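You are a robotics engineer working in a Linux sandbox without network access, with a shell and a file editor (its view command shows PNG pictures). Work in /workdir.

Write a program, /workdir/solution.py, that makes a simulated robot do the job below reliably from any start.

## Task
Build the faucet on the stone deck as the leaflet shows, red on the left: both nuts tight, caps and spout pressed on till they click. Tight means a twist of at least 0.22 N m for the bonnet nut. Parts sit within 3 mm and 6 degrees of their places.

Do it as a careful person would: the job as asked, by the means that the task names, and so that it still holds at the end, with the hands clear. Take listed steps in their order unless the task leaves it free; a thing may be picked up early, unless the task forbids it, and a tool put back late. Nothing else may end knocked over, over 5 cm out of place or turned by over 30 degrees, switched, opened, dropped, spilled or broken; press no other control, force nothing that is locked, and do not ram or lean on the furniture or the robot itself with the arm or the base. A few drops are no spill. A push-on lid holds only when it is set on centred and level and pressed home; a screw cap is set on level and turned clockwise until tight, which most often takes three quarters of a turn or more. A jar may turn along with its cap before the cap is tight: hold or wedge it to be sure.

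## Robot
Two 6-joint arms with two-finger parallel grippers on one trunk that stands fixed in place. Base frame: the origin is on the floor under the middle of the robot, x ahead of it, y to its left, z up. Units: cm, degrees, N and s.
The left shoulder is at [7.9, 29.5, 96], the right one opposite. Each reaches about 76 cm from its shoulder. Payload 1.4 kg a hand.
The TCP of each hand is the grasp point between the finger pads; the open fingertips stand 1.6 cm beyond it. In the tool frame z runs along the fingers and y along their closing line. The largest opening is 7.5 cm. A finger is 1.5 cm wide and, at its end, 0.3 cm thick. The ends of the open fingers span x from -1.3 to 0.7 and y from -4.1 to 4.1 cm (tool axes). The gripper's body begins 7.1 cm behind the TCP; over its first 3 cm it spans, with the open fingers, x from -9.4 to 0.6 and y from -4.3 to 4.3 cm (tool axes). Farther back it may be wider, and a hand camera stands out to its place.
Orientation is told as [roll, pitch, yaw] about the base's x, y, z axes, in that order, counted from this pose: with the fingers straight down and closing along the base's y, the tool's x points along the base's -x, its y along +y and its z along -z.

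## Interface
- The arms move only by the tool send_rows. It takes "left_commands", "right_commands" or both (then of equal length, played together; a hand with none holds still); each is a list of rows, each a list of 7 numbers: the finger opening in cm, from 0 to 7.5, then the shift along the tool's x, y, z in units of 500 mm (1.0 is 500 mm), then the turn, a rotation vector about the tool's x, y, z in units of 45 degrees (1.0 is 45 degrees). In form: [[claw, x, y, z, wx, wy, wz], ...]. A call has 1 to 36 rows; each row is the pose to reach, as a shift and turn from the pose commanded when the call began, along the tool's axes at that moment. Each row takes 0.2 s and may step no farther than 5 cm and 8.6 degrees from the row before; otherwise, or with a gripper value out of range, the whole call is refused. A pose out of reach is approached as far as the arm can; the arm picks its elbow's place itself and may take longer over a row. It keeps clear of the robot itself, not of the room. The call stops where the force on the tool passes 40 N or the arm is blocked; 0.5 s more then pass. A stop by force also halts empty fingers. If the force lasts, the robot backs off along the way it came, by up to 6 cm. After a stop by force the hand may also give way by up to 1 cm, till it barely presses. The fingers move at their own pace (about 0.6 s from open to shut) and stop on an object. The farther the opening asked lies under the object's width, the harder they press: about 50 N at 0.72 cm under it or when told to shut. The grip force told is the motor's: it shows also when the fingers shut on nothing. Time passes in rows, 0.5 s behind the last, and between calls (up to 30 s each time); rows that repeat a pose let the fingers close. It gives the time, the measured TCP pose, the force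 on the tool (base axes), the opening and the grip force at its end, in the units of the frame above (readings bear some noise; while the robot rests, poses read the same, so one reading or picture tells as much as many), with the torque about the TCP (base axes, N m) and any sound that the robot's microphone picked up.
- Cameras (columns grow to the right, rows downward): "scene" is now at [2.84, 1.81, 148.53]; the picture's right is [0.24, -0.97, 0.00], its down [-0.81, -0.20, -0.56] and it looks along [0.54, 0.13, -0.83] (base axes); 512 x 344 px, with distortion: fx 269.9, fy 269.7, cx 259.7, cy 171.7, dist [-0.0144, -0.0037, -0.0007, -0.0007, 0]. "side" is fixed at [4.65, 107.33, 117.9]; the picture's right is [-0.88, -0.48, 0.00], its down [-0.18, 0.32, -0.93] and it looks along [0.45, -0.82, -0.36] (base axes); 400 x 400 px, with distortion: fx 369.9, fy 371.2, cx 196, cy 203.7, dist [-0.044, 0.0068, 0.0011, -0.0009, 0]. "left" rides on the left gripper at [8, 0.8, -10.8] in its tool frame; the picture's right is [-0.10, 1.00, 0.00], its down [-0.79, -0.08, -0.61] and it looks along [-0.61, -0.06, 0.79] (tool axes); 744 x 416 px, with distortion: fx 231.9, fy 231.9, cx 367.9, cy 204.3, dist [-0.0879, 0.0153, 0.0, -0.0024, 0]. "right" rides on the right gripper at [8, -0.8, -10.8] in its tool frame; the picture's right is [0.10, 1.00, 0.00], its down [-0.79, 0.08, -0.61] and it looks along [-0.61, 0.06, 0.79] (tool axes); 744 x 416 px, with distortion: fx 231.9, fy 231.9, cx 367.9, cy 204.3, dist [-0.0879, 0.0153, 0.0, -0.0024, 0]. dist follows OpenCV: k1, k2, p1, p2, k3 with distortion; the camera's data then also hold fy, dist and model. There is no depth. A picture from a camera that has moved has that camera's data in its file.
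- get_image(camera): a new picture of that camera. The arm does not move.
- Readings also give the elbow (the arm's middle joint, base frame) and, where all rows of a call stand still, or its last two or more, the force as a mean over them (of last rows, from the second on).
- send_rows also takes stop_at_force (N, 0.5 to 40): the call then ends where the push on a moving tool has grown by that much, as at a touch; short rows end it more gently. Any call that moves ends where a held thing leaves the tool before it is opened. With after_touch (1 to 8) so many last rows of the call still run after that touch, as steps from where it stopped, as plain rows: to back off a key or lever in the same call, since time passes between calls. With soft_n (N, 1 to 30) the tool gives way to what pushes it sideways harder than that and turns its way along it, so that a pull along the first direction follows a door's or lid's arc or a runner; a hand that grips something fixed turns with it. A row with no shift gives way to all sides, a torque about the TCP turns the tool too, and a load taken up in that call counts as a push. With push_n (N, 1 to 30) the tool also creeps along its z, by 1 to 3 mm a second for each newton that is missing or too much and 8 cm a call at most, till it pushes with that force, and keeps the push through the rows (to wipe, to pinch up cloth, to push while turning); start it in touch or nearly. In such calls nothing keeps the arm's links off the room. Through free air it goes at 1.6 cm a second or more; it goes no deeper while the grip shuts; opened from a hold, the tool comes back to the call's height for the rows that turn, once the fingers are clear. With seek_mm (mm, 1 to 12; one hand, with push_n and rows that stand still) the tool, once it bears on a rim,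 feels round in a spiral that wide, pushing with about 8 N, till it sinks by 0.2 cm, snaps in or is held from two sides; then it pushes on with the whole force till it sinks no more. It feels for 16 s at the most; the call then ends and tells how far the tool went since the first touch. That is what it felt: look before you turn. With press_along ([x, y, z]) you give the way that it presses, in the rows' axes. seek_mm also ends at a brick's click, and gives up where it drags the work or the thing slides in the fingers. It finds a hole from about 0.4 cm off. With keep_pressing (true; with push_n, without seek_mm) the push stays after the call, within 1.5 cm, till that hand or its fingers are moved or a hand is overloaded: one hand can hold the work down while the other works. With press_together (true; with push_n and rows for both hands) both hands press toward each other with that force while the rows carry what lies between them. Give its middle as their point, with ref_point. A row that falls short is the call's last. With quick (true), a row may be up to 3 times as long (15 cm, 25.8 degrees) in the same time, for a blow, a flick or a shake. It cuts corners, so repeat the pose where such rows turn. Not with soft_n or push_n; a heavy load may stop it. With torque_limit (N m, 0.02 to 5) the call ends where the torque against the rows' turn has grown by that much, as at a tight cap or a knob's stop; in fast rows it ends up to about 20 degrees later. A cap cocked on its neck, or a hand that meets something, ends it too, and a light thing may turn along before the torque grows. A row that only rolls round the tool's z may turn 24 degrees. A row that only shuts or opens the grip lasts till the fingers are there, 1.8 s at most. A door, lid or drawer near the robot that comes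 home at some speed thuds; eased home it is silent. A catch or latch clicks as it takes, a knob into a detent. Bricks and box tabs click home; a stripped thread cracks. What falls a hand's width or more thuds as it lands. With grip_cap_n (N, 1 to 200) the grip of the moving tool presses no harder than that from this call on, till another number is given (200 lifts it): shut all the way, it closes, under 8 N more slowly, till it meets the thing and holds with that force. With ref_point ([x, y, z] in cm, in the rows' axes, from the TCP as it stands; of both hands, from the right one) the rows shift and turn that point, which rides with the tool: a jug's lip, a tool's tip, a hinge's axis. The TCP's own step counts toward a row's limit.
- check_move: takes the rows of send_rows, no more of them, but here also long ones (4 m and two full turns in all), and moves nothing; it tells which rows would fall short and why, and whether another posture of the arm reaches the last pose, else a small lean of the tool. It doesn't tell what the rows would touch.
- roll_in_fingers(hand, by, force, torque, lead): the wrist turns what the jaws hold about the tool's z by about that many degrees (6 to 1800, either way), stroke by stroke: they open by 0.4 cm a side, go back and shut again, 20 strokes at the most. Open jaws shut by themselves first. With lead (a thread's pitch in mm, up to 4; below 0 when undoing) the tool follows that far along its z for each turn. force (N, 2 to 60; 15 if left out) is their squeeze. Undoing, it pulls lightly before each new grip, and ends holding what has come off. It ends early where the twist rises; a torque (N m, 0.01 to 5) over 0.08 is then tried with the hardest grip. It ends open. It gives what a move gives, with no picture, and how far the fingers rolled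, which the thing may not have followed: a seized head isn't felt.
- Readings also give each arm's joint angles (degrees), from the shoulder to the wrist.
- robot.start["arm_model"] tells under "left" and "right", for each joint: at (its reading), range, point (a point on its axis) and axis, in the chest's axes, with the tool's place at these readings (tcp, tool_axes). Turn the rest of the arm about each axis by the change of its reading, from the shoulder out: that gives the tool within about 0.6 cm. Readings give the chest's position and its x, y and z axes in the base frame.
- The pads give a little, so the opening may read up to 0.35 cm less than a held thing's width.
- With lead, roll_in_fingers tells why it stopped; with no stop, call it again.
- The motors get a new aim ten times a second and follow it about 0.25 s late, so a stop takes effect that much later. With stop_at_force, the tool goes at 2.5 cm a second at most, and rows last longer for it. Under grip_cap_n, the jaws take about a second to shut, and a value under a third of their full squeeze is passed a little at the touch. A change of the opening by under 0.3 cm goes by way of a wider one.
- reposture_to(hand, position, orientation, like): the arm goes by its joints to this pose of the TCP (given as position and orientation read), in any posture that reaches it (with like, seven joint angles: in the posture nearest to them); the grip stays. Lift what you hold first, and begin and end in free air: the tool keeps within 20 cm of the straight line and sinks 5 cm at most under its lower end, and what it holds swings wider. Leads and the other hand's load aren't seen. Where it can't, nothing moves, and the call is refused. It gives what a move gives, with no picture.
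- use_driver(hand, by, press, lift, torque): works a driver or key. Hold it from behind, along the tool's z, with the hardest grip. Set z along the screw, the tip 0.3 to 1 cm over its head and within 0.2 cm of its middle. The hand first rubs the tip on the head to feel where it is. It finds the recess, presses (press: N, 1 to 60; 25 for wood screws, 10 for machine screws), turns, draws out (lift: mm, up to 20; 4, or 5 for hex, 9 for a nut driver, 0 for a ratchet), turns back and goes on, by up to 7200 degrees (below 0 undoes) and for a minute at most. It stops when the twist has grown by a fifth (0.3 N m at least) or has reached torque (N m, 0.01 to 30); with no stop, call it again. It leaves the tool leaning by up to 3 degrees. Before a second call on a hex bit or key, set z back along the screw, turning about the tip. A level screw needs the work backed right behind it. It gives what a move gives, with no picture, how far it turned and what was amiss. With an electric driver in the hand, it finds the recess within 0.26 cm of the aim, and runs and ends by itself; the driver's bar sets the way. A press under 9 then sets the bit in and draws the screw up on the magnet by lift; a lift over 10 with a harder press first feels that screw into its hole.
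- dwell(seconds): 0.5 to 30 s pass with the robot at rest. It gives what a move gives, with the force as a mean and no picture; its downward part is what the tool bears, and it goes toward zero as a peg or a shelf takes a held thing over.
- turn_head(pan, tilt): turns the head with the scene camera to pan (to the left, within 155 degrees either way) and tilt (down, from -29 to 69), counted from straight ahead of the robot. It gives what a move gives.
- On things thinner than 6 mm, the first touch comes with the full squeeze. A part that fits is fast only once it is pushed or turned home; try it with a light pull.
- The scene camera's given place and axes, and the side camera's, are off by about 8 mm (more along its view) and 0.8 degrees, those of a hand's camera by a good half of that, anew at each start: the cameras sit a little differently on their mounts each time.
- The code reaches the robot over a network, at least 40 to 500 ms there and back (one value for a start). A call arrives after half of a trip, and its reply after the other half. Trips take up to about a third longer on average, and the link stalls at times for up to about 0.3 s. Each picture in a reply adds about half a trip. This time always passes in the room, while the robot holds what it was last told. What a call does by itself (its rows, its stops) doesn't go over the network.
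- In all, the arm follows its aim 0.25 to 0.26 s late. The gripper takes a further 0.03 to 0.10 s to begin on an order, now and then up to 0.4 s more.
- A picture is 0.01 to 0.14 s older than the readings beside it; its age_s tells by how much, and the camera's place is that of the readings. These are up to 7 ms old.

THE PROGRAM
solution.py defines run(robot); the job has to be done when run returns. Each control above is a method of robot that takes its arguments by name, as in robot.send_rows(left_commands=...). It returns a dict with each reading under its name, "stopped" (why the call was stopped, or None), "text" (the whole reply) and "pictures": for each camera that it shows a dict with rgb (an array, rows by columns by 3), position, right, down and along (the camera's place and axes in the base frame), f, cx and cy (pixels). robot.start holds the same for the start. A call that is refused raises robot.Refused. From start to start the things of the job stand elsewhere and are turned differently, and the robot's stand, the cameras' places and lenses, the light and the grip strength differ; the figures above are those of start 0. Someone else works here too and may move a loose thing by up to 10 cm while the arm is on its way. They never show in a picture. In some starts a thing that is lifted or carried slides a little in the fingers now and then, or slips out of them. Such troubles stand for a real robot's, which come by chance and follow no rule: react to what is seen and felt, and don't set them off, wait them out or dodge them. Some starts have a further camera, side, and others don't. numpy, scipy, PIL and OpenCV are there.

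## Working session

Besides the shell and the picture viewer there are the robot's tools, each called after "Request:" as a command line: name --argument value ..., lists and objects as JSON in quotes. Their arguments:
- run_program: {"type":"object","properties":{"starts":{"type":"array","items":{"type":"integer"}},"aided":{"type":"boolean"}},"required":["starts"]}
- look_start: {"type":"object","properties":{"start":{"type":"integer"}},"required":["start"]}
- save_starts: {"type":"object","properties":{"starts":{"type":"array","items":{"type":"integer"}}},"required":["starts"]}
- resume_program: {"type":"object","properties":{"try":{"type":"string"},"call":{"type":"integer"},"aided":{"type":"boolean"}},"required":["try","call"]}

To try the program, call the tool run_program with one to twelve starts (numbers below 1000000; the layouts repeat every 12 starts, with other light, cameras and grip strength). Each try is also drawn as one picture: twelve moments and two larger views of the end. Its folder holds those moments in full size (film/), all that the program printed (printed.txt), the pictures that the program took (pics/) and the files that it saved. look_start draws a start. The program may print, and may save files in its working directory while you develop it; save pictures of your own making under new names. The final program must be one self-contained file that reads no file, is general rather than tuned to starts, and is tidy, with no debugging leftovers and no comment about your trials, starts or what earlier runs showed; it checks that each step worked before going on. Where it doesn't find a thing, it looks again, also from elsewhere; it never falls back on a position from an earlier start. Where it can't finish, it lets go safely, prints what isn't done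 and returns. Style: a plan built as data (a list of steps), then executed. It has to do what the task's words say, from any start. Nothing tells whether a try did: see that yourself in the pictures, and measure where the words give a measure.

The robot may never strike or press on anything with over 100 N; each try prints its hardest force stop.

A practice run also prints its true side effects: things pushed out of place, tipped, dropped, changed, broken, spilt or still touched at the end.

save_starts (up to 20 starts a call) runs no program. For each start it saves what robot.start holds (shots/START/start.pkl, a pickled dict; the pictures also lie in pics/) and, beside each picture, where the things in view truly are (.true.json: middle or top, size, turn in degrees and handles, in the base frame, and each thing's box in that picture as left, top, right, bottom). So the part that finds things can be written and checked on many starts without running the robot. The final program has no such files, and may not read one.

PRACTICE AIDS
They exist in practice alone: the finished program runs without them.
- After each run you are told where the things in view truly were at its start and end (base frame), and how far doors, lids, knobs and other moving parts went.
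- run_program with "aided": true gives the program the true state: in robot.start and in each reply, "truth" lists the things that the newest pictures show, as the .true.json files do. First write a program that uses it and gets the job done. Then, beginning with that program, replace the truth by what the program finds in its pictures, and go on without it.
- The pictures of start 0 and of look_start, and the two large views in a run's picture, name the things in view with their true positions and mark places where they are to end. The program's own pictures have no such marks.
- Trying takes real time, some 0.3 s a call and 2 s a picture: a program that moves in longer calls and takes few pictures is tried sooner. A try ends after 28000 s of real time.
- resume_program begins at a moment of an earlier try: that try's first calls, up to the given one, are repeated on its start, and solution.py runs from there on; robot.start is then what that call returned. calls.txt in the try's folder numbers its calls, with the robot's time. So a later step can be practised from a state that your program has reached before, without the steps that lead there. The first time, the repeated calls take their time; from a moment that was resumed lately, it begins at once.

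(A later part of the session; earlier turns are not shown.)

```bash
cd /workdir; cat src/80_scene.py src/99_plan.py
```

```text
# ----------------------------------------------------------------------------------------------
# The scene: where the things are, and how pictures tell it.
# ----------------------------------------------------------------------------------------------

class Thing:
    """Its pose in the belief is given from its holder: an arm, another thing, or (None) the floor.
    rest is its pose over the floor that it last rested on. Without one, it is as it was laid out."""

    def __init__(self, kind, rest=None):
        self.kind, self.holder = kind, None
        self.rest, self.on_stand = (frame(Z * kind.raised), True) if rest is None else (rest, False)

    @property
    def shape(self):
        return self.kind.shape + self.kind.stand if self.on_stand else self.kind.shape

    @property
    def plain(self):
        """How well it matches a clear picture of it. A dark stand shows better than any part."""
        return 0.8 if self.on_stand and self.kind.has_stand else self.kind.plain

    @property
    def fallen(self):
        return self.rest[2, 2] < 0.9

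    @property
    def lying(self):
        return abs(self.rest[2, 2]) < 0.9

    @property
    def fitted(self):
        return isinstance(self.holder, Thing)


@dataclass(eq=False)
class Shot:
    """A view with the arm that took it (None for the head), as that arm then stood."""
    view: View
    arm: Arm = None
    q: np.ndarray = None
    gap: float = 0.0


def grid(lo, hi, gap):
    """Points all over a rectangle of the bench."""
    return np.stack(np.meshgrid(*(np.arange(a, b, gap) for a, b in zip(lo, hi)), [BENCH_Z]), axis=-1)[:, :, 0]


WORK_AREA = (20, -60), (86, 84)


class Scene:
    def __init__(self):
        self.deck, self.trays, self.rings = Thing(DECK), [Thing(TRAY), Thing(TRAY)], [Thing(RING), Thing(RING)]
        self.parts = [Thing(kind) for kind in PARTS]
        self.things = [self.deck, *self.trays, *self.rings, *self.parts]
        self.belief = Belief([(side, name) for side in SIDES for name in Arm.UNKNOWNS] + ["head", *self.things])
        self.empty_stands, self.last_seen, self.letdowns = {}, {}, []
        self.foreseen = {}  # while a later grip is planned: where things will be by then

    def known(self, things=None):
        return [thing for thing in (self.things if things is None else things) if thing in self.belief.poses]

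    def base(self, holder):
        if holder is None:
            return self.belief.fixed(np.eye(4))
        return holder.hand() if isinstance(holder, Arm) else self.estimate(holder)

    def estimate(self, thing):
        return self.base(thing.holder) @ self.belief.frame(thing)

    def pose(self, thing):
        pose = self.belief.poses[thing]
        return pose if thing.holder is None else self.base(thing.holder).pose @ pose

    def foot(self, thing):
        return self.pose(thing)[:3, 3]

    def hand_over(self, thing, holder, noise):
        """From now on the thing moves with this holder."""
        self.belief.assign(thing, self.base(holder).inverse() @ self.estimate(thing), noise)
        thing.holder = holder

    def forget(self, thing):
        self.last_seen[thing] = self.pose(thing)
        thing.holder = None
        del self.belief.poses[thing]

    def give_up(self, thing):
        """The thing is not where it was believed to be."""
        self.letdowns.append((thing.kind, self.pose(thing)))
        self.forget(thing)

    def distrust(self, kind, pose):
        """How often such a thing was sought in vain in this pose."""
        return sum(other is kind and norm((pose - tried)[:3, 3]) < 1 and pose[:3, 2] @ tried[:3, 2] > 0.8
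                   for other, tried in self.letdowns)

    def floor(self, points, slab=True):
        """The height of the bench, tray or slab under each point."""
        heights = np.full(np.shape(points)[:-1], BENCH_Z)
        for thing in self.known(self.trays + [self.deck] * slab):
            half, top = (SLAB_HALF, SLAB_TOP) if thing is self.deck else (TRAY_HALF, TRAY_FLOOR)
            within = (abs(apply(inverse(self.pose(thing)), points)[..., :2]) < half).all(-1)
            heights = np.where(within, BENCH_Z + top, heights)
        return heights

    def room(self, feet, others):
        """How much free space there is round things that stand at these feet."""
        rooms = [np.min([shape.distance(feet + Z * height) for height in (0.3, 2.0, 5.0)], axis=0)
                 for shape in (Shape(others.cones), others)]
        return np.where(feet[..., 2] > BENCH_Z + SLAB_TOP / 2, *rooms)

    def solids(self, without=(), keep=lambda thing, foot: True, later=False):
        poses = {thing: self.foreseen[thing] if later and thing in self.foreseen else self.pose(thing)
                 for thing in self.known() if thing not in without}
        return joined([Shape()] + [thing.kind.stand.moved(pose) for thing, pose in self.empty_stands.items()]
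                      + [thing.shape.moved(pose) for thing, pose in poses.items() if keep(thing, pose[:3, 3])])

    def hazards(self, without=()):
        """The solids, and each thing whose place is unknown where it was last seen: it may be there still."""
        lost = [thing.shape.moved(pose) for thing, pose in self.last_seen.items() if thing not in self.belief.poses]
        return joined([self.solids(without), *lost])

    def camera(self, shot):
        """The shot's camera as now believed. The view is put there."""
        mount = self.belief.frame((shot.arm.side, "mount") if shot.arm else "head")
        camera = shot.arm.hand(shot.q) @ mount if shot.arm else mount
        shot.view.pose = camera.pose
        return camera

    def blind(self, shot):
        return (fingers(shot.gap) + PALM).moved(shot.arm.hand(shot.q).pose) if shot.arm else Shape()

    def screens(self, shot, point, without):
        """What may hide a thing at this point from the shot."""
        ray = point - shot.view.eye

        def in_the_way(thing, foot):
            if thing.kind.large:
                return thing is self.deck or shot.view.eye[2] < BENCH_Z + 9
            along = np.clip((foot - shot.view.eye) @ ray / (ray @ ray), 0, 1)
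            return without is self.deck or norm(foot - shot.view.eye - along * ray) < 6 + thing.kind.height

        other_arm = isinstance(without.holder, Arm) and without.holder is not shot.arm
        return self.blind(shot) + self.solids([without], in_the_way) + (without.holder.shape() if other_arm else Shape())

    def calibrate(self, shot):
        """The fingers' outline tells how the camera sits on the hand."""
        mount, view = self.belief.frame((shot.arm.side, "mount")), shot.view
        view.pose = mount.pose
        H = -mount.about(view.eye)
        before = H @ self.belief.cov @ H.T + spread(0.02, 0.05)
        match = locate(view, fingers(shot.gap), np.eye(4), before, view.eye)
        if match.score > 0.5:
            self.belief.learn(H, before, step_between(np.eye(4), match.pose, view.eye), match.spread)

    def match(self, shot, thing, estimate, extra=0.0, heeded=FAST_PAINTS):
        """Look for the thing near this estimate. Gives the match and what it would teach the belief."""
        camera, kind = self.camera(shot), thing.kind
        pivot = apply(estimate.pose, Z * kind.height / 2)
        H = estimate.about(pivot) - camera.about(pivot)
        ray = pivot - shot.view.eye
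        shift, tilt = ((0.001, 0.001, 0.002), 0.1) if kind is DECK else ((0.002, 0.002, 0.05 if kind.slender else 0.012), 1.0)
        before = H @ self.belief.cov @ H.T + spread(np.array(shift) * norm(ray), tilt, turn_onto(Z, ray)) + extra
        match = locate(shot.view, thing.shape, estimate.pose, before, pivot, self.screens(shot, pivot, thing), heeded)
        return match, (H, before, step_between(estimate.pose, match.pose, pivot), match.spread)

    def observe(self, shot, thing, upset=None, heeded=FAST_PAINTS):
        """Mend the belief from a shot. Tells whether the thing was there, or None if it is out of sight.
        upset is the covariance of a shift that the thing may or may not have made since it was last seen."""
        match, lesson = self.match(shot, thing, self.estimate(thing), heeded=heeded)
        if match.share < (0.12 if thing is self.deck else 0.25):
            return None
        least = 0.8 * thing.kind.faint
        if upset is not None and match.score < 1.8 * thing.kind.faint:
            self.belief.blur(thing, upset)
            other, other_lesson = self.match(shot, thing, self.estimate(thing))
            convincing = max(least if thing.holder else thing.kind.faint, 0.8 * thing.kind.plain * thing.kind.large)
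            if other.score > max(match.score + 0.06, convincing):
                match, lesson = other, other_lesson
            else:
                self.belief.blur(thing, -upset)
        if match.score > least:
            self.belief.learn(*lesson)
        return match.score > least

    def pinch(self, thing, arm, pad):
        """The arm's fingers have shut on the thing at its point pad: that lies midway between them, and its axis along them."""
        self.hand_over(thing, arm, spread((0.07, 0.3, 0.07), 1.5) + spread(0, (0, 0, 3), inverse(arm.hand().pose)[:3, :3]))
        held = self.belief.frame(thing)
        point, axis = apply(held.pose, pad), held.pose[:3, 2]
        H = np.array([held.about(point)[1], cross(axis, Y) @ held.about(point)[3:]])
        before = H @ self.belief.cov @ H.T + np.diag([0.02, 0.5]) ** 2
        self.belief.learn(H, before, -np.array([point[1], math.degrees(axis[1])]), np.zeros((2, 2)))

    def likeness(self, shot, thing, spots):
        """How much the shot looks like the thing resting at each spot, and at what yaw."""
        self.camera(shot)
        kind, long = thing.kind, thing.kind.large or thing.lying and thing.kind.height > 7
        view, middle = shot.view.halved() if long else shot.view, apply(thing.rest, Z * kind.height / 2)
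        near = np.flatnonzero(view.shows(spots + middle) & (norm(spots - view.eye) < (62 if shot.arm else 150)))
        uv = view.project(spots[near] + middle)
        _, tiles = np.unique(uv // (20 if long else 40) @ (1, 1000), return_inverse=True)
        period = 360 if thing.lying else kind.period or 1
        yaws = np.arange(0, period, 5 if kind.large else 10 if long or kind is HANDLE else 30)
        scores = np.zeros((len(spots), len(yaws)), np.float32)
        for inside in (tiles == tile for tile in range(tiles.max(initial=-1) + 1)):
            anchor = spots[near[inside]].mean(0)
            slides = uv[inside] - view.project(anchor + middle)
            reach = np.ceil(abs(slides).max(0)).astype(int) + 1
            for i, yaw in enumerate(yaws):
                sketch = Sketch(view, thing.shape.moved(upright(anchor, yaw) @ thing.rest))
                if len(sketch.points) < 8 or sketch.share < 0.5:
                    break
                table = cv2.GaussianBlur(sketch.scores(view, np.eye(4), reach), (0, 0), 0.6)
                scores[near[inside], i] = sample(table, (slides + reach)[None])[0]
                if scores[near[inside]].max() < 0.08:
                    break
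        return scores.max(1), yaws[scores.argmax(1)]

    def suggestions(self, shots, thing, area, count):
        """The poses on the bench where the shots agree best that the thing rests."""
        kind = thing.kind
        spots = grid(*area, 0.7 if kind.large else 0.3)
        size, spots = spots.shape[:2], spots.reshape(-1, 3)
        spots[:, 2] = self.floor_for(thing, spots)
        scores, yaws = map(np.array, zip(*(self.likeness(shot, thing, spots) for shot in shots)))
        nearby = np.array([cv2.dilate(score.reshape(size), np.ones((5, 5))).ravel() for score in scores])
        agreed, poses = nearby.max(0) * 0.3 + np.sort(nearby, axis=0)[-2:].mean(0) * 0.7, []
        while len(poses) < count and agreed.max() > 0.15:
            gaps = norm(spots - spots[agreed.argmax()])
            agreed[gaps < kind.radius + 1] = 0
            shot, i = np.unravel_index((scores * (gaps < 1.5)).argmax(), scores.shape)
            flips = [upright(spots[i], yaws[shot, i] + flip) @ thing.rest for flip in (0, 180)]
            if self.is_free(thing, flips[0]):
                poses += flips[:1 + (kind is DECK or thing.lying)]
        return poses

    def floor_for(self, thing, points):
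        return BENCH_Z if thing.kind.large else self.floor(points)

    def is_free(self, thing, pose):
        """Whether nothing else is known to be there. What seems a rod lying along an edge is that edge."""
        if thing.kind is TRAY:
            return all(norm(self.foot(tray) - pose[:3, 3]) > 20 for tray in self.known(self.trays))
        if thing.lying:
            gaps = self.solids().distance(apply(pose, thing.shape.skin))
            return np.mean(gaps < 0.02) < 0.25 and not (thing.kind is ROD and np.median(gaps) < 0.9)
        others = self.solids(keep=lambda other, _: other.kind is not TRAY)
        return self.room((pose @ inverse(thing.rest))[:3, 3], others) > 0.6 * thing.kind.radius

    def resting(self, thing, shift):
        """How unsure the pose of a thing is that was found on the bench."""
        if thing.kind.large:
            return spread((shift, shift, 0.05), (0.15, 0.15, 5))
        if thing.lying:
            return spread((shift, shift, 0.2), (3, 3, 10))
        return spread((shift, shift, 0.12), (3, 3, 10) if thing.kind is HANDLE else (1, 1, 12))

    def ranges(self, shots, point):
        """The shots that show the point, the nearest first, each with its distance."""
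        ranges = {shot: norm(self.camera(shot).pose[:3, 3] - point) for shot in shots}
        return {shot: ranges[shot] for shot in sorted(shots, key=ranges.get) if shot.view.shows(point, 10)}

    def weigh(self, thing, pose, shots):
        """How well the nearest shots bear out that the thing rests about there, and where just."""
        doubt, merits, weights = self.resting(thing, 0.8), [], []
        for shot, distance in self.ranges(shots, apply(pose, Z * thing.kind.height / 2)).items():
            if len(merits) < 3:
                match, _ = self.match(shot, thing, self.belief.fixed(pose), doubt, PAINTS)
                if match.share > 0.4:
                    merits.append(match.score / thing.plain)
                    weights.append(match.share ** 2 / distance ** 3)
                    if merits[-1] > 0.45:
                        pose, doubt = match.pose, match.spread + self.resting(thing, 0.2) * 0.3
        return np.average(merits, weights=weights) if merits else 0.0, pose

    def guises(self, thing):
        """The thing in each way that it may be resting now."""
        if thing not in self.last_seen:
            return [Thing(thing.kind)]
        loose = [Thing(thing.kind, rest) for rest in thing.kind.rests]
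        return [Thing(thing.kind), *loose] if thing.on_stand and thing.kind.has_stand else loose

    def find(self, things, shots, area=WORK_AREA):
        """Look for things whose places are unknown. Tells whether all were found."""
        missing = {kind: [thing for thing in things if thing.kind is kind and thing not in self.belief.poses]
                   for kind in (thing.kind for thing in things)}
        offers = []
        for kind, alike in missing.items():
            for guise in max(map(self.guises, alike), key=len, default=()):
                count = len(alike) + (10 if guise.lying or kind is HANDLE else 3)
                for pose in self.suggestions(shots[:1] if kind.large else shots, guise, area, count):
                    merit, pose = self.weigh(guise, pose, shots)
                    if merit > (0.45 if guise.fallen else 0.6):
                        offers.append((merit - 0.05 * guise.fallen - 0.2 * self.distrust(kind, pose), guise, pose))
        for _, guise, pose in sorted(offers, key=lambda offer: -offer[0]):
            if missing[guise.kind] and self.is_free(guise, pose):
                thing = missing[guise.kind].pop(0)
                thing.rest, thing.on_stand = guise.rest, guise.on_stand
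                self.settle(thing, pose)
                for shot in shots if guise.kind.large else list(self.ranges(shots, pose[:3, 3]))[:3]:
                    self.observe(shot, thing, heeded=PAINTS)
        return not any(missing.values())

    def settle(self, thing, pose):
        """The thing rests on the floor, in about this pose."""
        under = pose @ inverse(thing.rest)
        spot = under[:3, 3] * (1, 1, 0)
        thing.holder, pose = None, upright(spot + Z * self.floor_for(thing, spot), heading(under[:3, 0])) @ thing.rest
        self.belief.assign(thing, self.belief.fixed(pose), self.resting(thing, 2.0 if thing is self.deck else 0.6))


# ----------------------------------------------------------------------------------------------
# The plan, in the leaflet's order. A step that finds its work done only checks it.
# ----------------------------------------------------------------------------------------------

def steps(actions, *parts):
    return [(action, kind, post) for kind, post in parts for action in actions.split()]


def pair(hot, cold=None):
    return (hot, "hot"), (cold or hot, "cold")


ASSEMBLY = [
    *steps("fit press_home", *pair(RED_CARTRIDGE, BLUE_CARTRIDGE)),
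    *steps("fit press_home tighten", *pair(NUT)),
    *steps("fit press_home", *pair(TALL_BASE)),
    *steps("fit press_home square", *pair(HANDLE)),
    *steps("fit press_home", *pair(RED_CAP, BLUE_CAP)),
    *steps("fit press_home", (GASKET, "shank"), (LOW_BASE, "shank"), (ROD, "guide"), (ROD_CAP, "guide")),
    *steps("fit square press_home", (SPOUT, "shank")),
]
PLAN = [
    ("find_all",),
    *steps("draw_near", *(part for action, *part in ASSEMBLY if action == "fit")),
    *ASSEMBLY,
    ("inspect",),
    *steps("square", *pair(HANDLE), (SPOUT, "shank")),
    *steps("press_home", *pair(RED_CAP, BLUE_CAP), (ROD_CAP, "guide"), (SPOUT, "shank")),
]
TRIES = 8


def describe(step):
    return " ".join(getattr(word, "name", word) for word in step)


def carry_out(fitter, step):
    """Tells whether the step was done. Whatever goes wrong, the hands are drawn clear and it is tried anew."""
    for attempt in range(TRIES):
        try:
            if attempt:
                fitter.recover()
            if attempt and fitter.scene.deck in fitter.unseen:
                fitter.follow_deck()
            getattr(fitter, step[0])(*step[1:])
            return True
        except Exception as mishap:
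            print(f"{describe(step)}: {mishap}")
    return False


def run(robot):
    fitter = Fitter(robot)
    left = list(itertools.dropwhile(lambda step: carry_out(fitter, step), PLAN))
    if left:
        with contextlib.suppress(Mishap, robot.Refused):
            fitter.recover()
    carry_out(fitter, ("stand_clear",))
    print("Not done: " + "; ".join(map(describe, left)) if left else "The faucet is built.")
```

```bash
cd /workdir; cat src/70_arm.py src/30_things.py
```

```text
# ----------------------------------------------------------------------------------------------
# An arm. Poses handed to it are true poses: it takes out what is known of its own errors.
# ----------------------------------------------------------------------------------------------

SLACK = 0.1  # what a move adds to a joint's error
FULLY_OPEN = 7.5
EASING = np.array([0.1, 0.3, 0.55, 0.8])  # the first and last rows' shares of the full speed: the links are springy


class Mishap(Exception):
    """Something went wrong that another try may mend."""


class Arm:
    UNKNOWNS = ("offset", "flex", "slack", "mount")

    def __init__(self, robot, belief, side):
        self.robot, self.belief, self.side = robot, belief, side
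        self.q, self.sounds = np.zeros(6), []
        self.take(robot.start)
        self.aim, self.aim_lost, self.claw = self.read, False, min(self.gap, FULLY_OPEN)
        belief.fade((side, "offset"), 0.0, 1.3)
        belief.fade((side, "flex"), 0.0, 0.8)
        mount = inverse(self.read) @ View(robot.start["pictures"][side]).pose
        belief.assign((side, "mount"), belief.fixed(mount), spread(0.42, 0.33))

    def take(self, reply):
        side, before = self.side, self.q
        axes = Rotation.from_euler("xyz", reply[side + "_orientation"], degrees=True).as_matrix() @ FINGERS_DOWN
        self.read = frame(reply[side + "_position"], axes)
        self.q = solve(side, self.read)[0]
        self.belief.fade((side, "slack"), math.exp(-norm(self.q - before) / 15), SLACK)
        self.gap, self.angles = reply[side + "_finger_gap"], reply[side + "_joint angles"]
        self.force, self.torque = np.array(reply[side + "_ft_force"]), np.array(reply[side + "_ft_torque"])
        self.listen(reply)

    def listen(self, reply):
        """Note the sounds of things that click on or off, with the time and the place of the hand."""
        for heard in re.findall("heard:(.*)", reply.get("text", "")):
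            self.sounds += [(reply["time"], self.read[:3, 3], word) for word in re.findall("snap|pop", heard)]

    def errors(self, q):
        """How the joints' errors at this posture follow from the unknowns."""
        offset, flex, slack = (self.belief.pick((self.side, name)) for name in self.UNKNOWNS[:3])
        return offset + gravity_load(*forward(self.side, q)[1:])[:, None] * flex + slack

    def hand(self, q=None):
        q = self.q if q is None else q
        errors = self.errors(q)
        pose, points, axes = forward(self.side, q + errors @ self.belief.mean)
        return Estimate(pose, np.c_[np.radians(cross(points, axes)), axes].T @ errors)

    def shape(self):
        hand = self.hand().pose
        return (fingers(round(self.gap, 1)) + PALM + BEHIND_PALM).moved(hand) + tube(links(self.side, hand[None])[0], LINK_RADIUS)

    def joints_for(self, pose):
        q, spare = solve(self.side, pose)
        if spare < min(LEAST_SPARE, solve(self.side, self.hand().pose)[1] - 0.05):
            raise Mishap(f"the {self.side} arm would be stretched too far")
        return q - self.errors(q) @ self.belief.mean

    def play(self, aims, **options):
        """Send poses, as the motors count them, as rows. Tells why they were cut short, if they were."""
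        for first in range(0, len(aims), 36):
            batch = aims[first:first + 36]
            steps = [inverse(self.aim) @ aim for aim in batch]
            rows = [[float(v) for v in (self.claw, *step[:3, 3] / 50, *turn_of(step[:3, :3]) / 45)] for step in steps]
            reply = self.robot.send_rows(**{self.side + "_commands": rows}, **options)
            self.take(reply)
            self.aim = batch[-1]
            if "push_n" in options:
                self.aim, self.aim_lost = frame(self.read[:3, 3], self.aim[:3, :3]), True
            short = step_between(self.aim, self.read, self.aim[:3, 3])
            if reply["stopped"] or norm(short[:3]) > 2.8 or norm(short[3:]) > 8:
                self.aim, self.aim_lost = self.read, True
                return reply["stopped"] or f"the {self.side} hand fell short"
        return None

    def find_aim(self):
        """Rows count from the commanded pose. Where a stop or a push has left that unknown, set it anew."""
        if self.aim_lost:
            self.aim, self.aim_lost = self.read, False
            angles = Rotation.from_matrix(self.read[:3, :3] @ FINGERS_DOWN).as_euler("xyz", degrees=True)
            with contextlib.suppress(self.robot.Refused):
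                self.take(self.robot.reposture_to(hand=self.side, position=self.read[:3, 3].tolist(),
                                                  orientation=angles.tolist(), like=self.angles))

    def follow(self, postures, pace=4.5, **options):
        """Pass through joint postures, easing off and in, at up to pace cm a row. A stretched arm needs time to settle."""
        postures = np.array([solve(self.side, self.aim)[0], *postures])
        aims = [forward(self.side, q)[0] for q in postures]
        steps = np.array([step_between(a, b, a[:3, 3]) for a, b in zip(aims, aims[1:])])
        bends = abs(np.diff(postures[:, :3], axis=0)).max(1)
        lengths = np.max([norm(steps[:, :3]) / pace, norm(steps[:, 3:]) / 8, bends / pace / 1.3], axis=0)
        marks = np.r_[0, np.cumsum(lengths + 1e-6)]
        for count in itertools.count(1):
            speeds = np.append(EASING, 1)[np.minimum(np.minimum(np.arange(count), np.arange(count)[::-1]), len(EASING))]
            if speeds.sum() >= marks[-1]:
                break
        passed = np.cumsum(speeds) / speeds.sum() * marks[-1]
        rows = np.transpose([np.interp(passed, marks, angles) for angles in postures.T])
        settling = int(min(marks[-1], 12 / max(solve(self.side, aims[-1])[1], 2)))
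        return self.play([forward(self.side, q)[0] for q in rows] + aims[-1:] * settling, **options)

    def glide(self, goal, pace=2.5, **options):
        """Move in a straight line."""
        return self.follow([self.joints_for(pose) for pose in line(self.hand().pose, goal)], pace, **options)

    def nudge(self, shift, spin=(0, 0, 0), pivot=None, rows=1, rest=0, **options):
        """Move on from the present aim, so that the joints' trailing is kept as it is."""
        hand = self.hand().pose
        moved = [nudged(hand, np.r_[shift, spin] * min(k / rows, 1), hand[:3, 3] if pivot is None else pivot)
                 for k in range(1, rows + rest + 1)]
        q_aim = solve(self.side, self.aim)[0] - self.joints_for(hand)
        return self.play([forward(self.side, q_aim + self.joints_for(pose))[0] for pose in moved], **options)

    def align(self, goal, pivot, rise, rows=3, **options):
        """Nudge the hand by what it lacks of the goal at the pivot. In height, though, it goes just by this rise."""
        step = step_between(self.hand().pose, goal, pivot)
        return self.nudge((*step[:2], rise), step[3:], pivot, rows, **options)

    def grip(self, claw, rows=1, **options):
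        self.claw = claw
        return self.play([self.aim] * rows, **options)

    def downward(self, force):
        """The options that make a move press down."""
        return {"push_n": force, "press_along": (-self.hand().pose[2, :3]).tolist()}

    def press(self, force, rows, **options):
        return self.play([self.aim] * rows, **self.downward(force), **options)

    def look(self):
        reply = self.robot.get_image(camera=self.side)
        self.listen(reply)
        return View(reply["pictures"][self.side])


# ----------------------------------------------------------------------------------------------
# The things of the job. Each stands on its own origin with its axis along z.
# The deck's x runs to its back, its y to its left as seen from the front.
# ----------------------------------------------------------------------------------------------

BENCH_Z = 74.0
SLAB_HALF, SLAB_TOP = np.array([6.45, 15.95]), 6.6
POSTS = {"hot": (-1.0, 10.2), "cold": (-1.0, -10.2), "shank": (-1.0, 0.0), "guide": (3.8, 0.0)}
TRAY_HALF, TRAY_FLOOR, TRAY_RIM = np.array([16.0, 11.85]), 0.4, 1.0


def on_post(post, height):
    return frame((*POSTS[post], SLAB_TOP + height))


def deck():
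    valve = lathe((0, 2.1, 1.4, 1.4, BRASS, "fh", 1.0))
    return (box((*-SLAB_HALF, SLAB_TOP - 1.9), (*SLAB_HALF, SLAB_TOP - 0.05), shown=True) + painted(SLAB_HALF, SLAB_TOP, WHITE)
            + box((-6, 11.5, 0), (6, 15.5, 4.6)) + box((-6, -15.5, 0), (6, -11.5, 4.6))
            + valve.moved(on_post("hot", 0)) + valve.moved(on_post("cold", 0))
            + lathe((0, 5.55, 0.8, 0.8, BRASS, "f"), (5.55, 5.8, 0.8, 0.55, BARE, "h")).moved(on_post("shank", 0))
            + lathe((0, 3.1, 0.83, 0.83, BARE, "fh")).moved(on_post("guide", 0)))


def tray():
    """Only its rim: the floor counts as a part of the bench."""
    rims = []
    for yaw, (ahead, aside) in zip((0, 90, 180, 270), [TRAY_HALF, TRAY_HALF[::-1]] * 2):
        corners = list(itertools.product((ahead - 0.35, ahead), (0.5 - aside, aside - 0.5), (0, TRAY_RIM)))
        rims.append(block(apply(upright((0, 0, 0), yaw), corners), [(4, 6), (5, 7)]))
    return joined(rims) + painted(TRAY_HALF, TRAY_FLOOR, SKY)


def cartridge(colour):
    return lathe((0, 0.45, 0.98, 0.98, BARE, "f"), (0.45, 2.14, 0.98, 0.98, BARE, "f"), (2.14, 2.38, 1.31, 1.31, BARE, "fh"),
                 (2.38, 4.8, 0.8, 0.8, colour, "fh"), (4.8, 7.72, 0.43, 0.43, BRASS, "h"))


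def index_cap(colour):
    return lathe((0, 0.85, 1.095, 1.095, BARE, "f"), (0.85, 1.2, 1.095, 1.095, BARE, "f"), (1.2, 1.46, 1.095, 0.89, colour, "h"))


def cross_handle():
    arm = lathe((1.0, 2.9, 0.49, 0.49, BARE, ""), (2.9, 3.23, 0.68, 0.68, BARE, "f"), (3.23, 3.36, 0.68, 0.57, BARE, "h"))
    glints = Shape(marks=[(0.8, 0, 2.18, WHITE), (1.8, 0, 1.85, WHITE), (2.5, 0, 1.85, WHITE)])
    arm = arm.moved(frame(Z * 1.35, turn(Y * 90))) + glints
    return lathe((0, 2.17, 1.16, 1.16, STEEL, "fh", 0.44)) + joined([arm.moved(upright(0, yaw)) for yaw in (0, 90, 180, 270)])


SPOUT_ARC = 4.17
AT_OUTLET = frame((-2 * SPOUT_ARC, 0, 0))


def spout():
    arc = [(SPOUT_ARC * (math.cos(a) - 1), 0, 8.77 + SPOUT_ARC * math.sin(a)) for a in np.linspace(0, np.pi, 11)]
    return (lathe((0, 3.9, 1.41, 1.41, BARE, "fh")) + tube([(0, 0, 3.9)] + arc, 1.06)
            + lathe((7.3, 8.9, 1.12, 1.12, BARE, "fh")).moved(AT_OUTLET))


@dataclass(frozen=True)
class Grip:
    """The fingers close across a part's axis, leaning from it."""
    tip: float  # how high over its foot their tips go
    width: float
    cost: float = 0.0  # how much less sure this is than the part's best grip
    spins: tuple = ()  # the only ways that the hand may be turned about the part's axis
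    short: float = 0.0  # how far short of that axis the pads close
    lean: float = 0.0
    bite: float = 0.0  # for a fallen part: how far the tips pass its axis, which they do at the height tip

    @property
    def opening(self):
        return min(self.width + 1.8, FULLY_OPEN)

    @cached_property
    def pose(self):
        R = leaning(0, self.lean)
        if self.bite:
            return frame(Z * self.tip - R @ (FINGER_END - Z * self.bite), R)
        return frame((-self.short, 0, self.tip + (R @ (PAD - FINGERTIP))[2]) - R @ PAD, R)


UPRIGHT = np.eye(4)


def upside_down(height):
    return frame(Z * height, turn(X * 180))


def on_its_side(middle, radius, slope=0.0, spin=0.0):
    return frame(Z * radius, turn(Y * (90 - slope))) @ upright(-Z * middle, spin)


@dataclass(frozen=True, eq=False)
class Kind:
    name: str
    shape: Shape
    height: float
    radius: float
    plain: float  # how well its shape matches a clear picture of it, with all its paints
    faint: float  # the least match that tells it from the background, with its fast paints alone
    grips: tuple = ()
    period: float = 0.0  # the turn that leaves it looking the same, or 0 if it is round
    stand: Shape = Shape()  # what it rests on or in till it is first taken
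    raised: float = 0.0  # how high that stand holds it
    sunk: float = 0.0  # how far it has to rise to be free of that stand
    hollow: bool = False  # whether a fingertip finds a hold in its top
    slender: bool = False  # whether the hand that holds it sees too little of it
    rests: tuple = (UPRIGHT,)  # its poses over a floor that it has fallen on
    waists: tuple = ()  # where it can be gripped then
    tilts: tuple = ()  # tilts from which it drops back on its foot

    @property
    def large(self):
        return self.radius > 5

    @property
    def has_stand(self):
        return len(self.stand.cones) > 0


SQUARELY = 0, 90, 180, 270
DECK = Kind("deck", deck(), 12.4, 6.5, 0.75, 0.42, period=360)
TRAY = Kind("tray", tray(), TRAY_RIM, 11.0, 0.7, 0.35, period=180)
RING = Kind("empty holder", lathe((0, 1.0, 1.6, 1.6, DARK, "fh", 1.09)), 1.0, 1.6, 0.8, 0.45)
RED_CARTRIDGE = Kind("red cartridge", cartridge(RED), 7.72, 1.3, 0.58, 0.38, (Grip(2.8, 1.6), Grip(5.4, 0.86, 1.5)),
                     rests=(UPRIGHT, on_its_side(3.86, 1.55, 8.5), on_its_side(3.86, 1.06, -9.3)),
                     waists=(Grip(3.8, 1.6), Grip(6.3, 0.86, 1.0)))
BLUE_CARTRIDGE = replace(RED_CARTRIDGE, name="blue cartridge", shape=cartridge(BLUE))
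NUT = Kind("bonnet nut", lathe((0, 1.78, 1.845, 1.845, BRASS, "fh", 0.89)), 1.78, 1.85, 0.8, 0.45,
           (Grip(0.45, 3.65), Grip(0.85, 3.65, 2.0)), hollow=True,
           rests=(UPRIGHT, on_its_side(0.89, 1.845)), waists=(Grip(0.89, 3.65),), tilts=(22, 42))
TALL_BASE = Kind("tall base", lathe((0, 1.15, 2.72, 2.37, BARE, "f"), (1.15, 3.28, 2.37, 2.37, BARE, "h"),
                                    (3.28, 4.68, 2.37, 1.36, STEEL, "h", 0.89)), 4.68, 2.72, 0.8, 0.34,
                 (Grip(1.35, 4.74), Grip(2.3, 4.74, 1.5), Grip(2.3, 4.74, 3.0, short=0.5)), hollow=True,
                 rests=(UPRIGHT, on_its_side(2.34, 2.46, -6), upside_down(4.68)), waists=(Grip(2.3, 4.74),), tilts=(18, 32))
HANDLE = Kind("cross handle", cross_handle(), 2.17, 2.4, 0.5, 0.24,
              (Grip(0.45, 6.72, 0.0, SQUARELY), Grip(1.15, 6.72, 3.0, SQUARELY)), period=90,
              rests=(UPRIGHT, upside_down(2.17)), waists=(Grip(1.35, 6.72, 0.0, SQUARELY),), tilts=(45, 65))
RED_CAP = Kind("red index cap", index_cap(RED), 1.46, 1.1, 0.75, 0.43, (Grip(0.35, 2.19), Grip(0.72, 2.19, 3.0)),
               rests=(UPRIGHT, on_its_side(0.73, 1.095), upside_down(1.46)), waists=(Grip(0.7, 2.19),), tilts=(20, 38))
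BLUE_CAP = replace(RED_CAP, name="blue index cap", shape=index_cap(BLUE))
GASKET = Kind("gasket", lathe((0, 0.5, 2.75, 2.75, DARK, "fh", 0.835)), 0.5, 2.75, 0.8, 0.42,
              (Grip(-0.45, 5.45), Grip(0.02, 5.45, 5.0)),
              stand=lathe((-0.9, 0, 2.0, 2.0, BARE, "")), raised=0.9)
LOW_BASE = Kind("low base", lathe((0, 1.2, 2.69, 2.69, BARE, "fh"), (1.2, 2.1, 2.69, 1.79, STEEL, "h", 0.83)),
                2.1, 2.69, 0.8, 0.34, (Grip(0.3, 5.3), Grip(0.72, 5.3, 3.0), Grip(0.6, 5.3, 4.5, short=0.45)), hollow=True,
                rests=(UPRIGHT, on_its_side(1.05, 2.69), upside_down(2.1)), waists=(Grip(0.6, 5.3),), tilts=(35, 60))
ROD = Kind("lift rod", lathe((0, 9.4, 0.3, 0.3, BARE, "fh")), 9.4, 1.16, 0.55, 0.38,
           (Grip(4.5, 0.6), Grip(6.5, 0.6, 0.3), Grip(7.8, 0.6, 2.0)), stand=lathe((0, 2.5, 1.16, 1.16, DARK, "fh")), sunk=2.5,
           slender=True, rests=(on_its_side(4.7, 0.3),), waists=(Grip(5.6, 0.6), Grip(7.6, 0.6, 0.3)))
ROD_CAP = Kind("white rod cap", lathe((0, 1.04, 0.78, 0.78, BARE, "f"), (1.04, 1.98, 0.87, 0.87, WHITE, "f"),
                                      (1.98, 2.2, 0.87, 0.55, WHITE, "h")), 2.2, 0.87, 0.68, 0.23, (Grip(0.75, 1.7),),
               rests=(UPRIGHT, on_its_side(1.1, 0.87, 3)), waists=(Grip(1.4, 1.7),), tilts=(14, 25))
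SPOUT = Kind("spout", spout(), 14.0, 1.41, 0.55, 0.27,
             (Grip(4.6, 2.12), Grip(8.8, 2.12, 0.5, (0,), 0.15), Grip(8.8, 2.12, 0.5, (180,), -0.15),
              Grip(10.6, 2.12, 2.0, (0,), 1.1), Grip(10.6, 2.12, 2.0, (180,), -1.1)), period=360,
             stand=lathe((0, 7.3, 1.0, 1.0, DARK, "f")).moved(AT_OUTLET) + lathe((0, 3.1, 0.75, 0.75, BARE, "")), sunk=3.5,
             slender=True, rests=(on_its_side(7, 1.3, -2, 90), on_its_side(7, 1.3, -2, -90)),
             waists=(Grip(5.8, 2.12), Grip(8.0, 2.12)))
PARTS = (RED_CARTRIDGE, BLUE_CARTRIDGE, NUT, NUT, TALL_BASE, TALL_BASE, HANDLE, HANDLE, RED_CAP, BLUE_CAP,
         GASKET, LOW_BASE, ROD, ROD_CAP, SPOUT)
```

```bash
cd /workdir; cat src/40_vision.py; cat dev/f3.py dev/f4.py dev/f5.py dev/f7.py
```

```text
# ----------------------------------------------------------------------------------------------
# Vision: shapes are matched to pictures by their edges and their paints.
# ----------------------------------------------------------------------------------------------

def ramp(value, none, full):
    return np.clip((value - none) / (full - none), 0, 1)


WOOD = np.array([228, 188, 137])
# Steel mirrors what is around it, so its entry tells what cannot be steel and counts against a match.
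PAINTS = {
    DARK: lambda r, g, b: ramp(np.maximum(np.maximum(r, g), b), 130, 60),
    RED: lambda r, g, b: ramp(r / g, 1.6, 2.3),
    BLUE: lambda r, g, b: ramp(b / np.maximum(r, g), 1.15, 1.5),
    BRASS: lambda r, g, b: ramp(b / g, 0.7, 0.5) * ramp(r / g, 1.9, 1.6),
    WHITE: lambda r, g, b: ramp(np.minimum(b, r), 170, 205),
    SKY: lambda r, g, b: ramp(b / r, 0.85, 1.0),
    STEEL: lambda r, g, b: np.maximum(ramp(np.maximum(r, b), 110, 60),
                                      ramp(np.minimum(b / g, np.minimum(g / r, r / b)), 0.65, 0.45)),
}
FAST_PAINTS = DARK, RED, BLUE, BRASS, SKY  # these look the same in the shade of the hand


def sample(image, uv, how=cv2.INTER_LINEAR):
    return cv2.remap(image, uv.astype(np.float32), None, how, borderMode=cv2.BORDER_REPLICATE)


class View:
    """A picture with its camera."""
    BINS, MARGIN = 8, 72

    def __init__(self, picture):
        u, _, vt = np.linalg.svd(np.array([picture["right"], picture["down"], picture["along"]], float).T)
        self.pose = frame(picture["position"], u @ vt)
        self.focal = np.array([picture["f"], picture.get("fy", picture["f"])], float)
        self.centre = np.array([picture["cx"], picture["cy"]], float)
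        self.lens = [float(k) for k in picture.get("dist", np.zeros(5))]
        self.rgb = np.asarray(picture["rgb"], np.uint8)
        self.size = np.array(self.rgb.shape[1::-1])

    def halved(self):
        small = object.__new__(View)
        small.pose, small.lens, small.rgb = self.pose, self.lens, cv2.pyrDown(self.rgb)
        small.focal, small.centre, small.size = self.focal / 2, self.centre / 2, np.array(small.rgb.shape[1::-1])
        return small

    @property
    def eye(self):
        return self.pose[:3, 3]

    def project(self, points):
        local = (points - self.eye) @ self.pose[:3, :3]
        flat = (local[..., 0] + 1j * local[..., 1]) / np.maximum(local[..., 2], 0.35 * norm(local) + 1e-9)
        k1, k2, p1, p2, k3 = self.lens
        r2, skew = abs(flat) ** 2, complex(p2, p1)
        bent = flat * (1 + r2 * (k1 + r2 * (k2 + r2 * k3)) + skew.conjugate() * flat) + 2 * skew * r2
        return np.asarray(bent)[..., None].view(float) * self.focal + self.centre

    def jacobian(self, points):
        """Pixels per cm of each point's shift: n x 2 x 3."""
        uv = self.project(points[:, None] + 0.01 * np.eye(4, 3))
        return (uv[:, :3] - uv[:, 3:]).transpose(0, 2, 1) * 100

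    def shows(self, points, margin=3):
        uv = self.project(points)
        return ((uv > margin) & (uv < self.size - 1 - margin)).all(-1)

    def exposed(self):
        """The picture with its brightness and colour cast evened out by the wood of the bench."""
        pixels = self.rgb[::3, ::3].reshape(-1, 3).astype(float)
        r, g, b = pixels.T
        bright = max(np.percentile(r, 90), 100)
        wood = (r > 0.7 * bright) & (abs(b - 0.55 * r) < 0.25 * r) & (abs(g - 0.79 * r) < 0.19 * r)
        return self.rgb * np.float32(WOOD / np.median(pixels[wood], axis=0) if wood.mean() > 0.05 else 235 / bright)

    @cached_property
    def signal(self):
        """Brightness and two colour differences, scaled so that edges of each count alike."""
        return cv2.transform(np.sqrt(self.exposed() + 20), 22 * np.array([[0.33, 0.34, 0.33], [1, -1, 0], [0.45, 0.45, -0.9]]))

    @cached_property
    def maps(self):
        """How well each pixel shows an edge across each direction, then each paint: 0 to 255."""
        smooth = cv2.GaussianBlur(self.signal, (0, 0), 0.6)
        gx, gy = (cv2.Sobel(smooth, cv2.CV_32F, *order, scale=0.125) for order in ((1, 0), (0, 1)))
        xx, xy, yy = (cv2.transform(a * b, np.ones((1, 3))) for a, b in ((gx, gx), (gx, gy), (gy, gy)))
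        strength, even, odd = np.sqrt(xx + yy), xx - yy, 2 * xy
        scale = 1 / ((cv2.magnitude(even, odd) * strength + 1e-3) * (strength + 2.5 + 0.6 * cv2.blur(strength, (9, 9))))
        maps = [np.maximum(even * math.cos(phi) + odd * math.sin(phi), 0) ** 2 * scale
                for phi in np.arange(self.BINS) * 2 * math.pi / self.BINS]
        colours = cv2.split(cv2.GaussianBlur(self.exposed(), (0, 0), 0.6) + np.float32(8))
        maps += [paint(*colours) for paint in PAINTS.values()]
        return np.array([np.pad(cv2.convertScaleAbs(image, alpha=255), self.MARGIN) for image in maps])


class Sketch:
    """What a view would show of a shape: edge points and painted points, less those hidden."""

    def __init__(self, view, shape, others=Shape(), gap_px=3.0, heeded=PAINTS):
        points, directions = shape.edges(view.eye, gap_px / view.focal[0])
        patches, paints = shape.patches(view.eye)
        spots, count = np.vstack([points, patches]), len(points)
        own = ~shape.hides(spots, view.eye)
        shown = own & view.shows(spots)
        shown[shown] = ~others.hides(spots[shown], view.eye)
        self.share = shown[:count].sum() / max(own[:count].sum(), 1)
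        self.points, self.directions = points[shown[:count]], directions[shown[:count]]
        painted = {paint: patches[shown[count:] & (paints == paint)] for paint in heeded}
        self.painted = {paint: spots for paint, spots in painted.items() if len(spots) >= 3}

    def trace(self, view, move):
        """The edge points after the move: in space, in the picture, and their normals there."""
        points, ahead = apply(move, [self.points, self.points + 0.02 * self.directions])
        uv, onward = view.project(np.array([points, ahead]))
        return points, uv, unit(onward - uv)[:, ::-1] * (1, -1)

    def scores(self, view, move, reach):
        """How well the sketch matches when it is moved and then slid by up to reach pixels."""
        _, uv, normals = self.trace(view, move)
        groups = [(np.round(np.arctan2(normals[:, 1], normals[:, 0]) / np.pi * view.BINS) % view.BINS, uv, 1.0)]
        for paint, points in self.painted.items():
            weight = -0.5 if paint == STEEL else 0.35 / len(self.painted.keys() - {STEEL})
            groups.append((view.BINS + paint, view.project(apply(move, points)), weight))
            if paint == WHITE:
                groups += [(view.BINS + foreign, groups[-1][1], -0.5) for foreign in (RED, BLUE)]
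            if paint not in (DARK, STEEL):
                hull = cv2.convexHull(uv.astype(np.float32))[:, 0]
                groups.append((view.BINS + paint, hull + 2.5 * unit(hull - hull.mean(0)), -weight))
        layers = np.concatenate([np.zeros(len(spots)) + layer for layer, spots, _ in groups]).astype(int)
        weights = np.concatenate([np.full(len(spots), weight / len(spots) / 255, np.float32) for _, spots, weight in groups])
        u, v = (np.vstack([spots for _, spots, _ in groups]).round().clip(0, view.size - 1) + view.MARGIN - reach).astype(int).T
        side = 2 * reach[1] + 1, 2 * reach[0] + 1
        windows = np.lib.stride_tricks.sliding_window_view(view.maps, side, axis=(1, 2))
        return (weights @ windows[layers, v, u].reshape(len(u), -1).astype(np.float32)).reshape(side)


@dataclass
class Match:
    pose: np.ndarray
    score: float = 0.0
    spread: np.ndarray = None
    share: float = 0.0


def edge_offsets(view, uv, normals, reach):
    """For each point: how far along its normal the nearest clear edge lies, and how clear it is."""
    steps = np.arange(-reach - 1, reach + 1.01, 0.5)
    line = uv[:, None] + steps[:, None] * normals[:, None]
    along = normals[:, None, ::-1] * (1, -1)
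    lines = np.vstack([line - along, line, line + along])
    colours = sample(view.signal, lines, cv2.INTER_CUBIC).reshape(3, *line.shape[:2], 3).sum(0) / 3
    slope, steps = norm(colours[:, 2:] - colours[:, :-2]), steps[1:-1]
    left, here, right = slope[:, :-2], slope[:, 1:-1], slope[:, 2:]
    merit = (here >= left) * (here > right) * np.sqrt(here) * np.exp(-(steps[1:-1] / reach) ** 2)
    at = np.arange(len(uv)), merit.argmax(1)
    fine = 0.25 * (left[at] - right[at]) / np.minimum(left[at] - 2 * here[at] + right[at], -1e-6)
    return steps[1:-1][at[1]] + fine.clip(-0.3, 0.3), (merit[at] > 0) * ramp(here[at], 2.0, 14.0)


def refine(view, sketch, start, guess, doubt, pivot, reaches):
    """Pull the sketch (drawn at the pose start) onto the picture's edges, held back by the guess."""
    pose, sure = start, np.linalg.inv(doubt)
    for reach in reaches:
        points, uv, normals = sketch.trace(view, pose @ inverse(start))
        offsets, clear = edge_offsets(view, uv, normals, reach)
        J = (normals[:, None] @ view.jacobian(points) @ step_jacobian(points - pivot))[:, 0]
        strayed, step = step_between(guess, pose, pivot), np.zeros(6)
        for _ in range(3):
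            weight = clear / (1 + ((offsets - J @ step) / (0.3 * reach)) ** 2) * min(1.0, 60 / len(uv)) / 0.5 ** 2
            H = J.T @ (J * weight[:, None]) + sure
            step = np.linalg.solve(H, J.T @ (weight * offsets) - sure @ strayed)
        pose = nudged(pose, step, pivot)
    return pose, np.linalg.inv(H)


def locate(view, shape, guess, doubt, pivot, others=Shape(), heeded=FAST_PAINTS):
    """Find a shape near its guessed pose. doubt is the covariance of the guess about the pivot."""
    sketch = Sketch(view, shape.moved(guess), others, 4.0, heeded)
    if len(sketch.points) < 10:
        return Match(guess, 0.0, doubt)
    each = view.jacobian(sketch.points) @ step_jacobian(sketch.points - pivot)
    J = each.mean(0)
    seen = J @ doubt @ J.T + np.eye(2)
    gain, sure = doubt @ J.T @ np.linalg.inv(seen), np.linalg.inv(doubt)
    reach = np.clip(3 * np.sqrt(np.diag(seen)), 3, 70).astype(int)
    slides = np.stack(np.meshgrid(*(np.arange(-r, r + 1) for r in reach)), axis=-1)
    cost = 0.008 * dot(slides @ np.linalg.inv(seen), slides)
    draws = np.random.default_rng(0).standard_normal((48, 6)) @ np.linalg.cholesky(doubt).T
    draws[0] = 0
    draws -= draws @ (gain @ J).T
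    normals = sketch.trace(view, np.eye(4))[2]
    warp = np.std((normals[:, None] @ each)[:, 0] @ draws.T)
    found = []
    for step in draws[:math.ceil(8 * warp ** 2)]:
        scores = cv2.GaussianBlur(sketch.scores(view, nudged(np.eye(4), step, pivot), reach), (0, 0), 0.8) - cost
        found.append((scores.max(), step + gain @ slides.reshape(-1, 2)[scores.argmax()]))
    matches = []
    for _, step in sorted(found, key=lambda item: -item[0])[:3]:
        start = nudged(guess, step, pivot)
        for reaches, gap in (((5, 3.5, 2.5), 4.0), ((2, 1.5, 1.5), 2.5)):
            sketch = Sketch(view, shape.moved(start), others, gap, heeded)
            if len(sketch.points) < 10:
                break
            drawn, (start, cov) = start, refine(view, sketch, start, guess, doubt, pivot, reaches)
        else:
            strayed = step_between(guess, start, pivot)
            score = sketch.scores(view, start @ inverse(drawn), np.zeros(2, int)).item()
            matches.append(Match(start, score - 0.002 * strayed @ sure @ strayed, cov, sketch.share))
    return max(matches, key=lambda match: match.score, default=Match(guess, 0.0, doubt))
from lib import *
def view_of(run, n):
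    f = glob.glob(f'/workdir/runs/{run}/pics/{n}_*.png')[0]; p = json.load(open(f[:-4] + '.json')); p['rgb'] = cv2.imread(f)[..., ::-1]; return View(p)
def built():
    s = DECK.shape
    for post, cap in (("hot", RED_CAP), ("cold", BLUE_CAP)):
        s = s + TALL_BASE.shape.moved(on_post(post, 0)) + HANDLE.shape.moved(on_post(post, 4.8)) + cap.shape.moved(on_post(post, 7.0))
    return s + LOW_BASE.shape.moved(on_post("shank", .5)) + GASKET.shape.moved(on_post("shank", 0)) + ROD.shape.moved(on_post("guide", 0)) + ROD_CAP.shape.moved(on_post("guide", 8.4))
if __name__ == '__main__':
    D = upright((55.9, 13.1, 74), -2); ims = []
    for n in (795, 804, 886):
        v = view_of('032_start67', n)
        m = locate(v, built(), D, spread(1.2, 1.5), apply(D, Z * 9)); print(n, m.score, step_between(D, m.pose, apply(D, Z * 9)))
        S = m.pose @ on_post("shank", 6.5)
        ims.append(overlay(v, [pts(v, built(), m.pose), pts(v, SPOUT.shape, S)], 1.8, box=(0, 0, 744, 416)))
    cv2.imwrite('/tmp/a.png', tile(ims[:2]))
from f3 import *
D = upright((55.9, 13.1, 74), -2); ims = []
grip = replace(SPOUT.grips[3], lean=78)
for n in (795, 798, 804, 830, 844, 852, 854, 860, 886):
    v = view_of('032_start67', n)
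    m = locate(v, built(), D, spread(1.2, 1.5), apply(D, Z * 9), heeded=FAST_PAINTS)
    S = m.pose @ on_post("shank", 6.8)
    others = lambda S: built().moved(m.pose) + (fingers(2.0) + PALM + BEHIND_PALM).moved(S @ grip.pose)
    piv = apply(S, Z * 7); out = []
    for doubt in (spread(0.25, 1.2), spread(0.5, 3), spread(1.0, 4), spread(1.5, 5)):
        k = locate(v, SPOUT.shape, S, doubt, piv, others(S))
        rel = inverse(m.pose) @ k.pose
        out.append(f"{k.score:.2f} {(rel[:3, 3] - (-1, 0, SLAB_TOP)).round(1)} {turn_of(rel[:3, :3]).round(0)}")
    print(n, f"{m.score:.2f}", " | ".join(out))
    if n in (795, 804, 854, 886): ims.append(overlay(v, [pts(v, SPOUT.shape, k.pose, others(k.pose))], 2.2, pad=15))
cv2.imwrite('/tmp/a.png', tile(ims))
from f3 import *
run = '032_start61'; ims = []
for n in (785, 790, 795, 797, 809, 811, 825, 842, 858, 874, 891, 908, 923, 938, 941, 944):
    v = view_of(run, n); best = None
    for yaw in (-1, -6):
        D = upright((61.3, 14.6, 74), yaw)
        m = locate(v, built(), D, spread(1.2, 2), apply(D, Z * 9))
        best = m if best is None or m.score > best.score else best
    m = best; S = m.pose @ on_post("shank", 2.9)
    k = locate(v, SPOUT.shape, S, spread((0.1, 0.1, 0.7), (2, 2, 12)), S[:3, 3]); rel = inverse(m.pose) @ k.pose
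    print(n, f"deck {m.score:.2f} {m.pose[:2, 3]} yaw {heading(m.pose[:3, 0]):.1f}  spout {k.score:.2f} {(rel[:3, 3] - (-1, 0, SLAB_TOP)).round(1)} {turn_of(rel[:3, :3]).round(1)}")
    if n in (785, 790, 795, 809, 811, 858, 908, 938, 941, 944): ims.append(overlay(v, [pts(v, SPOUT.shape, k.pose), pts(v, DECK.shape, m.pose)][:1], 1.5, pad=35, label=str(n)))
cv2.imwrite('/tmp/a.png', tile(ims))
from f3 import *
T = {60: (57.1,27.3,-91,-90), 61: (60.8,14.5,-96,-89), 62: (55,16,-90,-91), 63: (55,26,-90,-90), 64: (56.3,16.8,-87,-86), 65: (50.7,24.7,150,148), 66: (53.9,8.1,-92,-92), 68: (53.6,10.4,-94,-93), 69: (66.3,6.7,-85,-86), 70: (52.4,17.6,-85,-84), 71: (56.9,15.2,-93,-93)}
for n, (x, y, dy, sy) in T.items():
    run = f'032_start{n}'; out = []
    for c in sorted(int(os.path.basename(f).split('_')[0]) for f in glob.glob(f'/workdir/runs/{run}/pics/*.png'))[-2:]:
        v = view_of(run, c); D = upright((x, y, 74), dy + 90)
        m = locate(v, built(), D, spread(1.2, 2), apply(D, Z * 9))
        for off in (0, 6):
            S = m.pose @ on_post("shank", 2.7) @ upright(0, off)
            k = locate(v, SPOUT.shape, S, spread(0.06, (1, 1, 6)), S[:3, 3], built().moved(m.pose) + (fingers(7.5) + PALM).moved(v.pose @ inverse(CAMERA_MOUNT['left'])))
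            out.append(f"{k.score:.2f} {heading((inverse(m.pose) @ k.pose)[:3, 0]):5.1f}")
    print(n, 'true', sy - dy, out)
```

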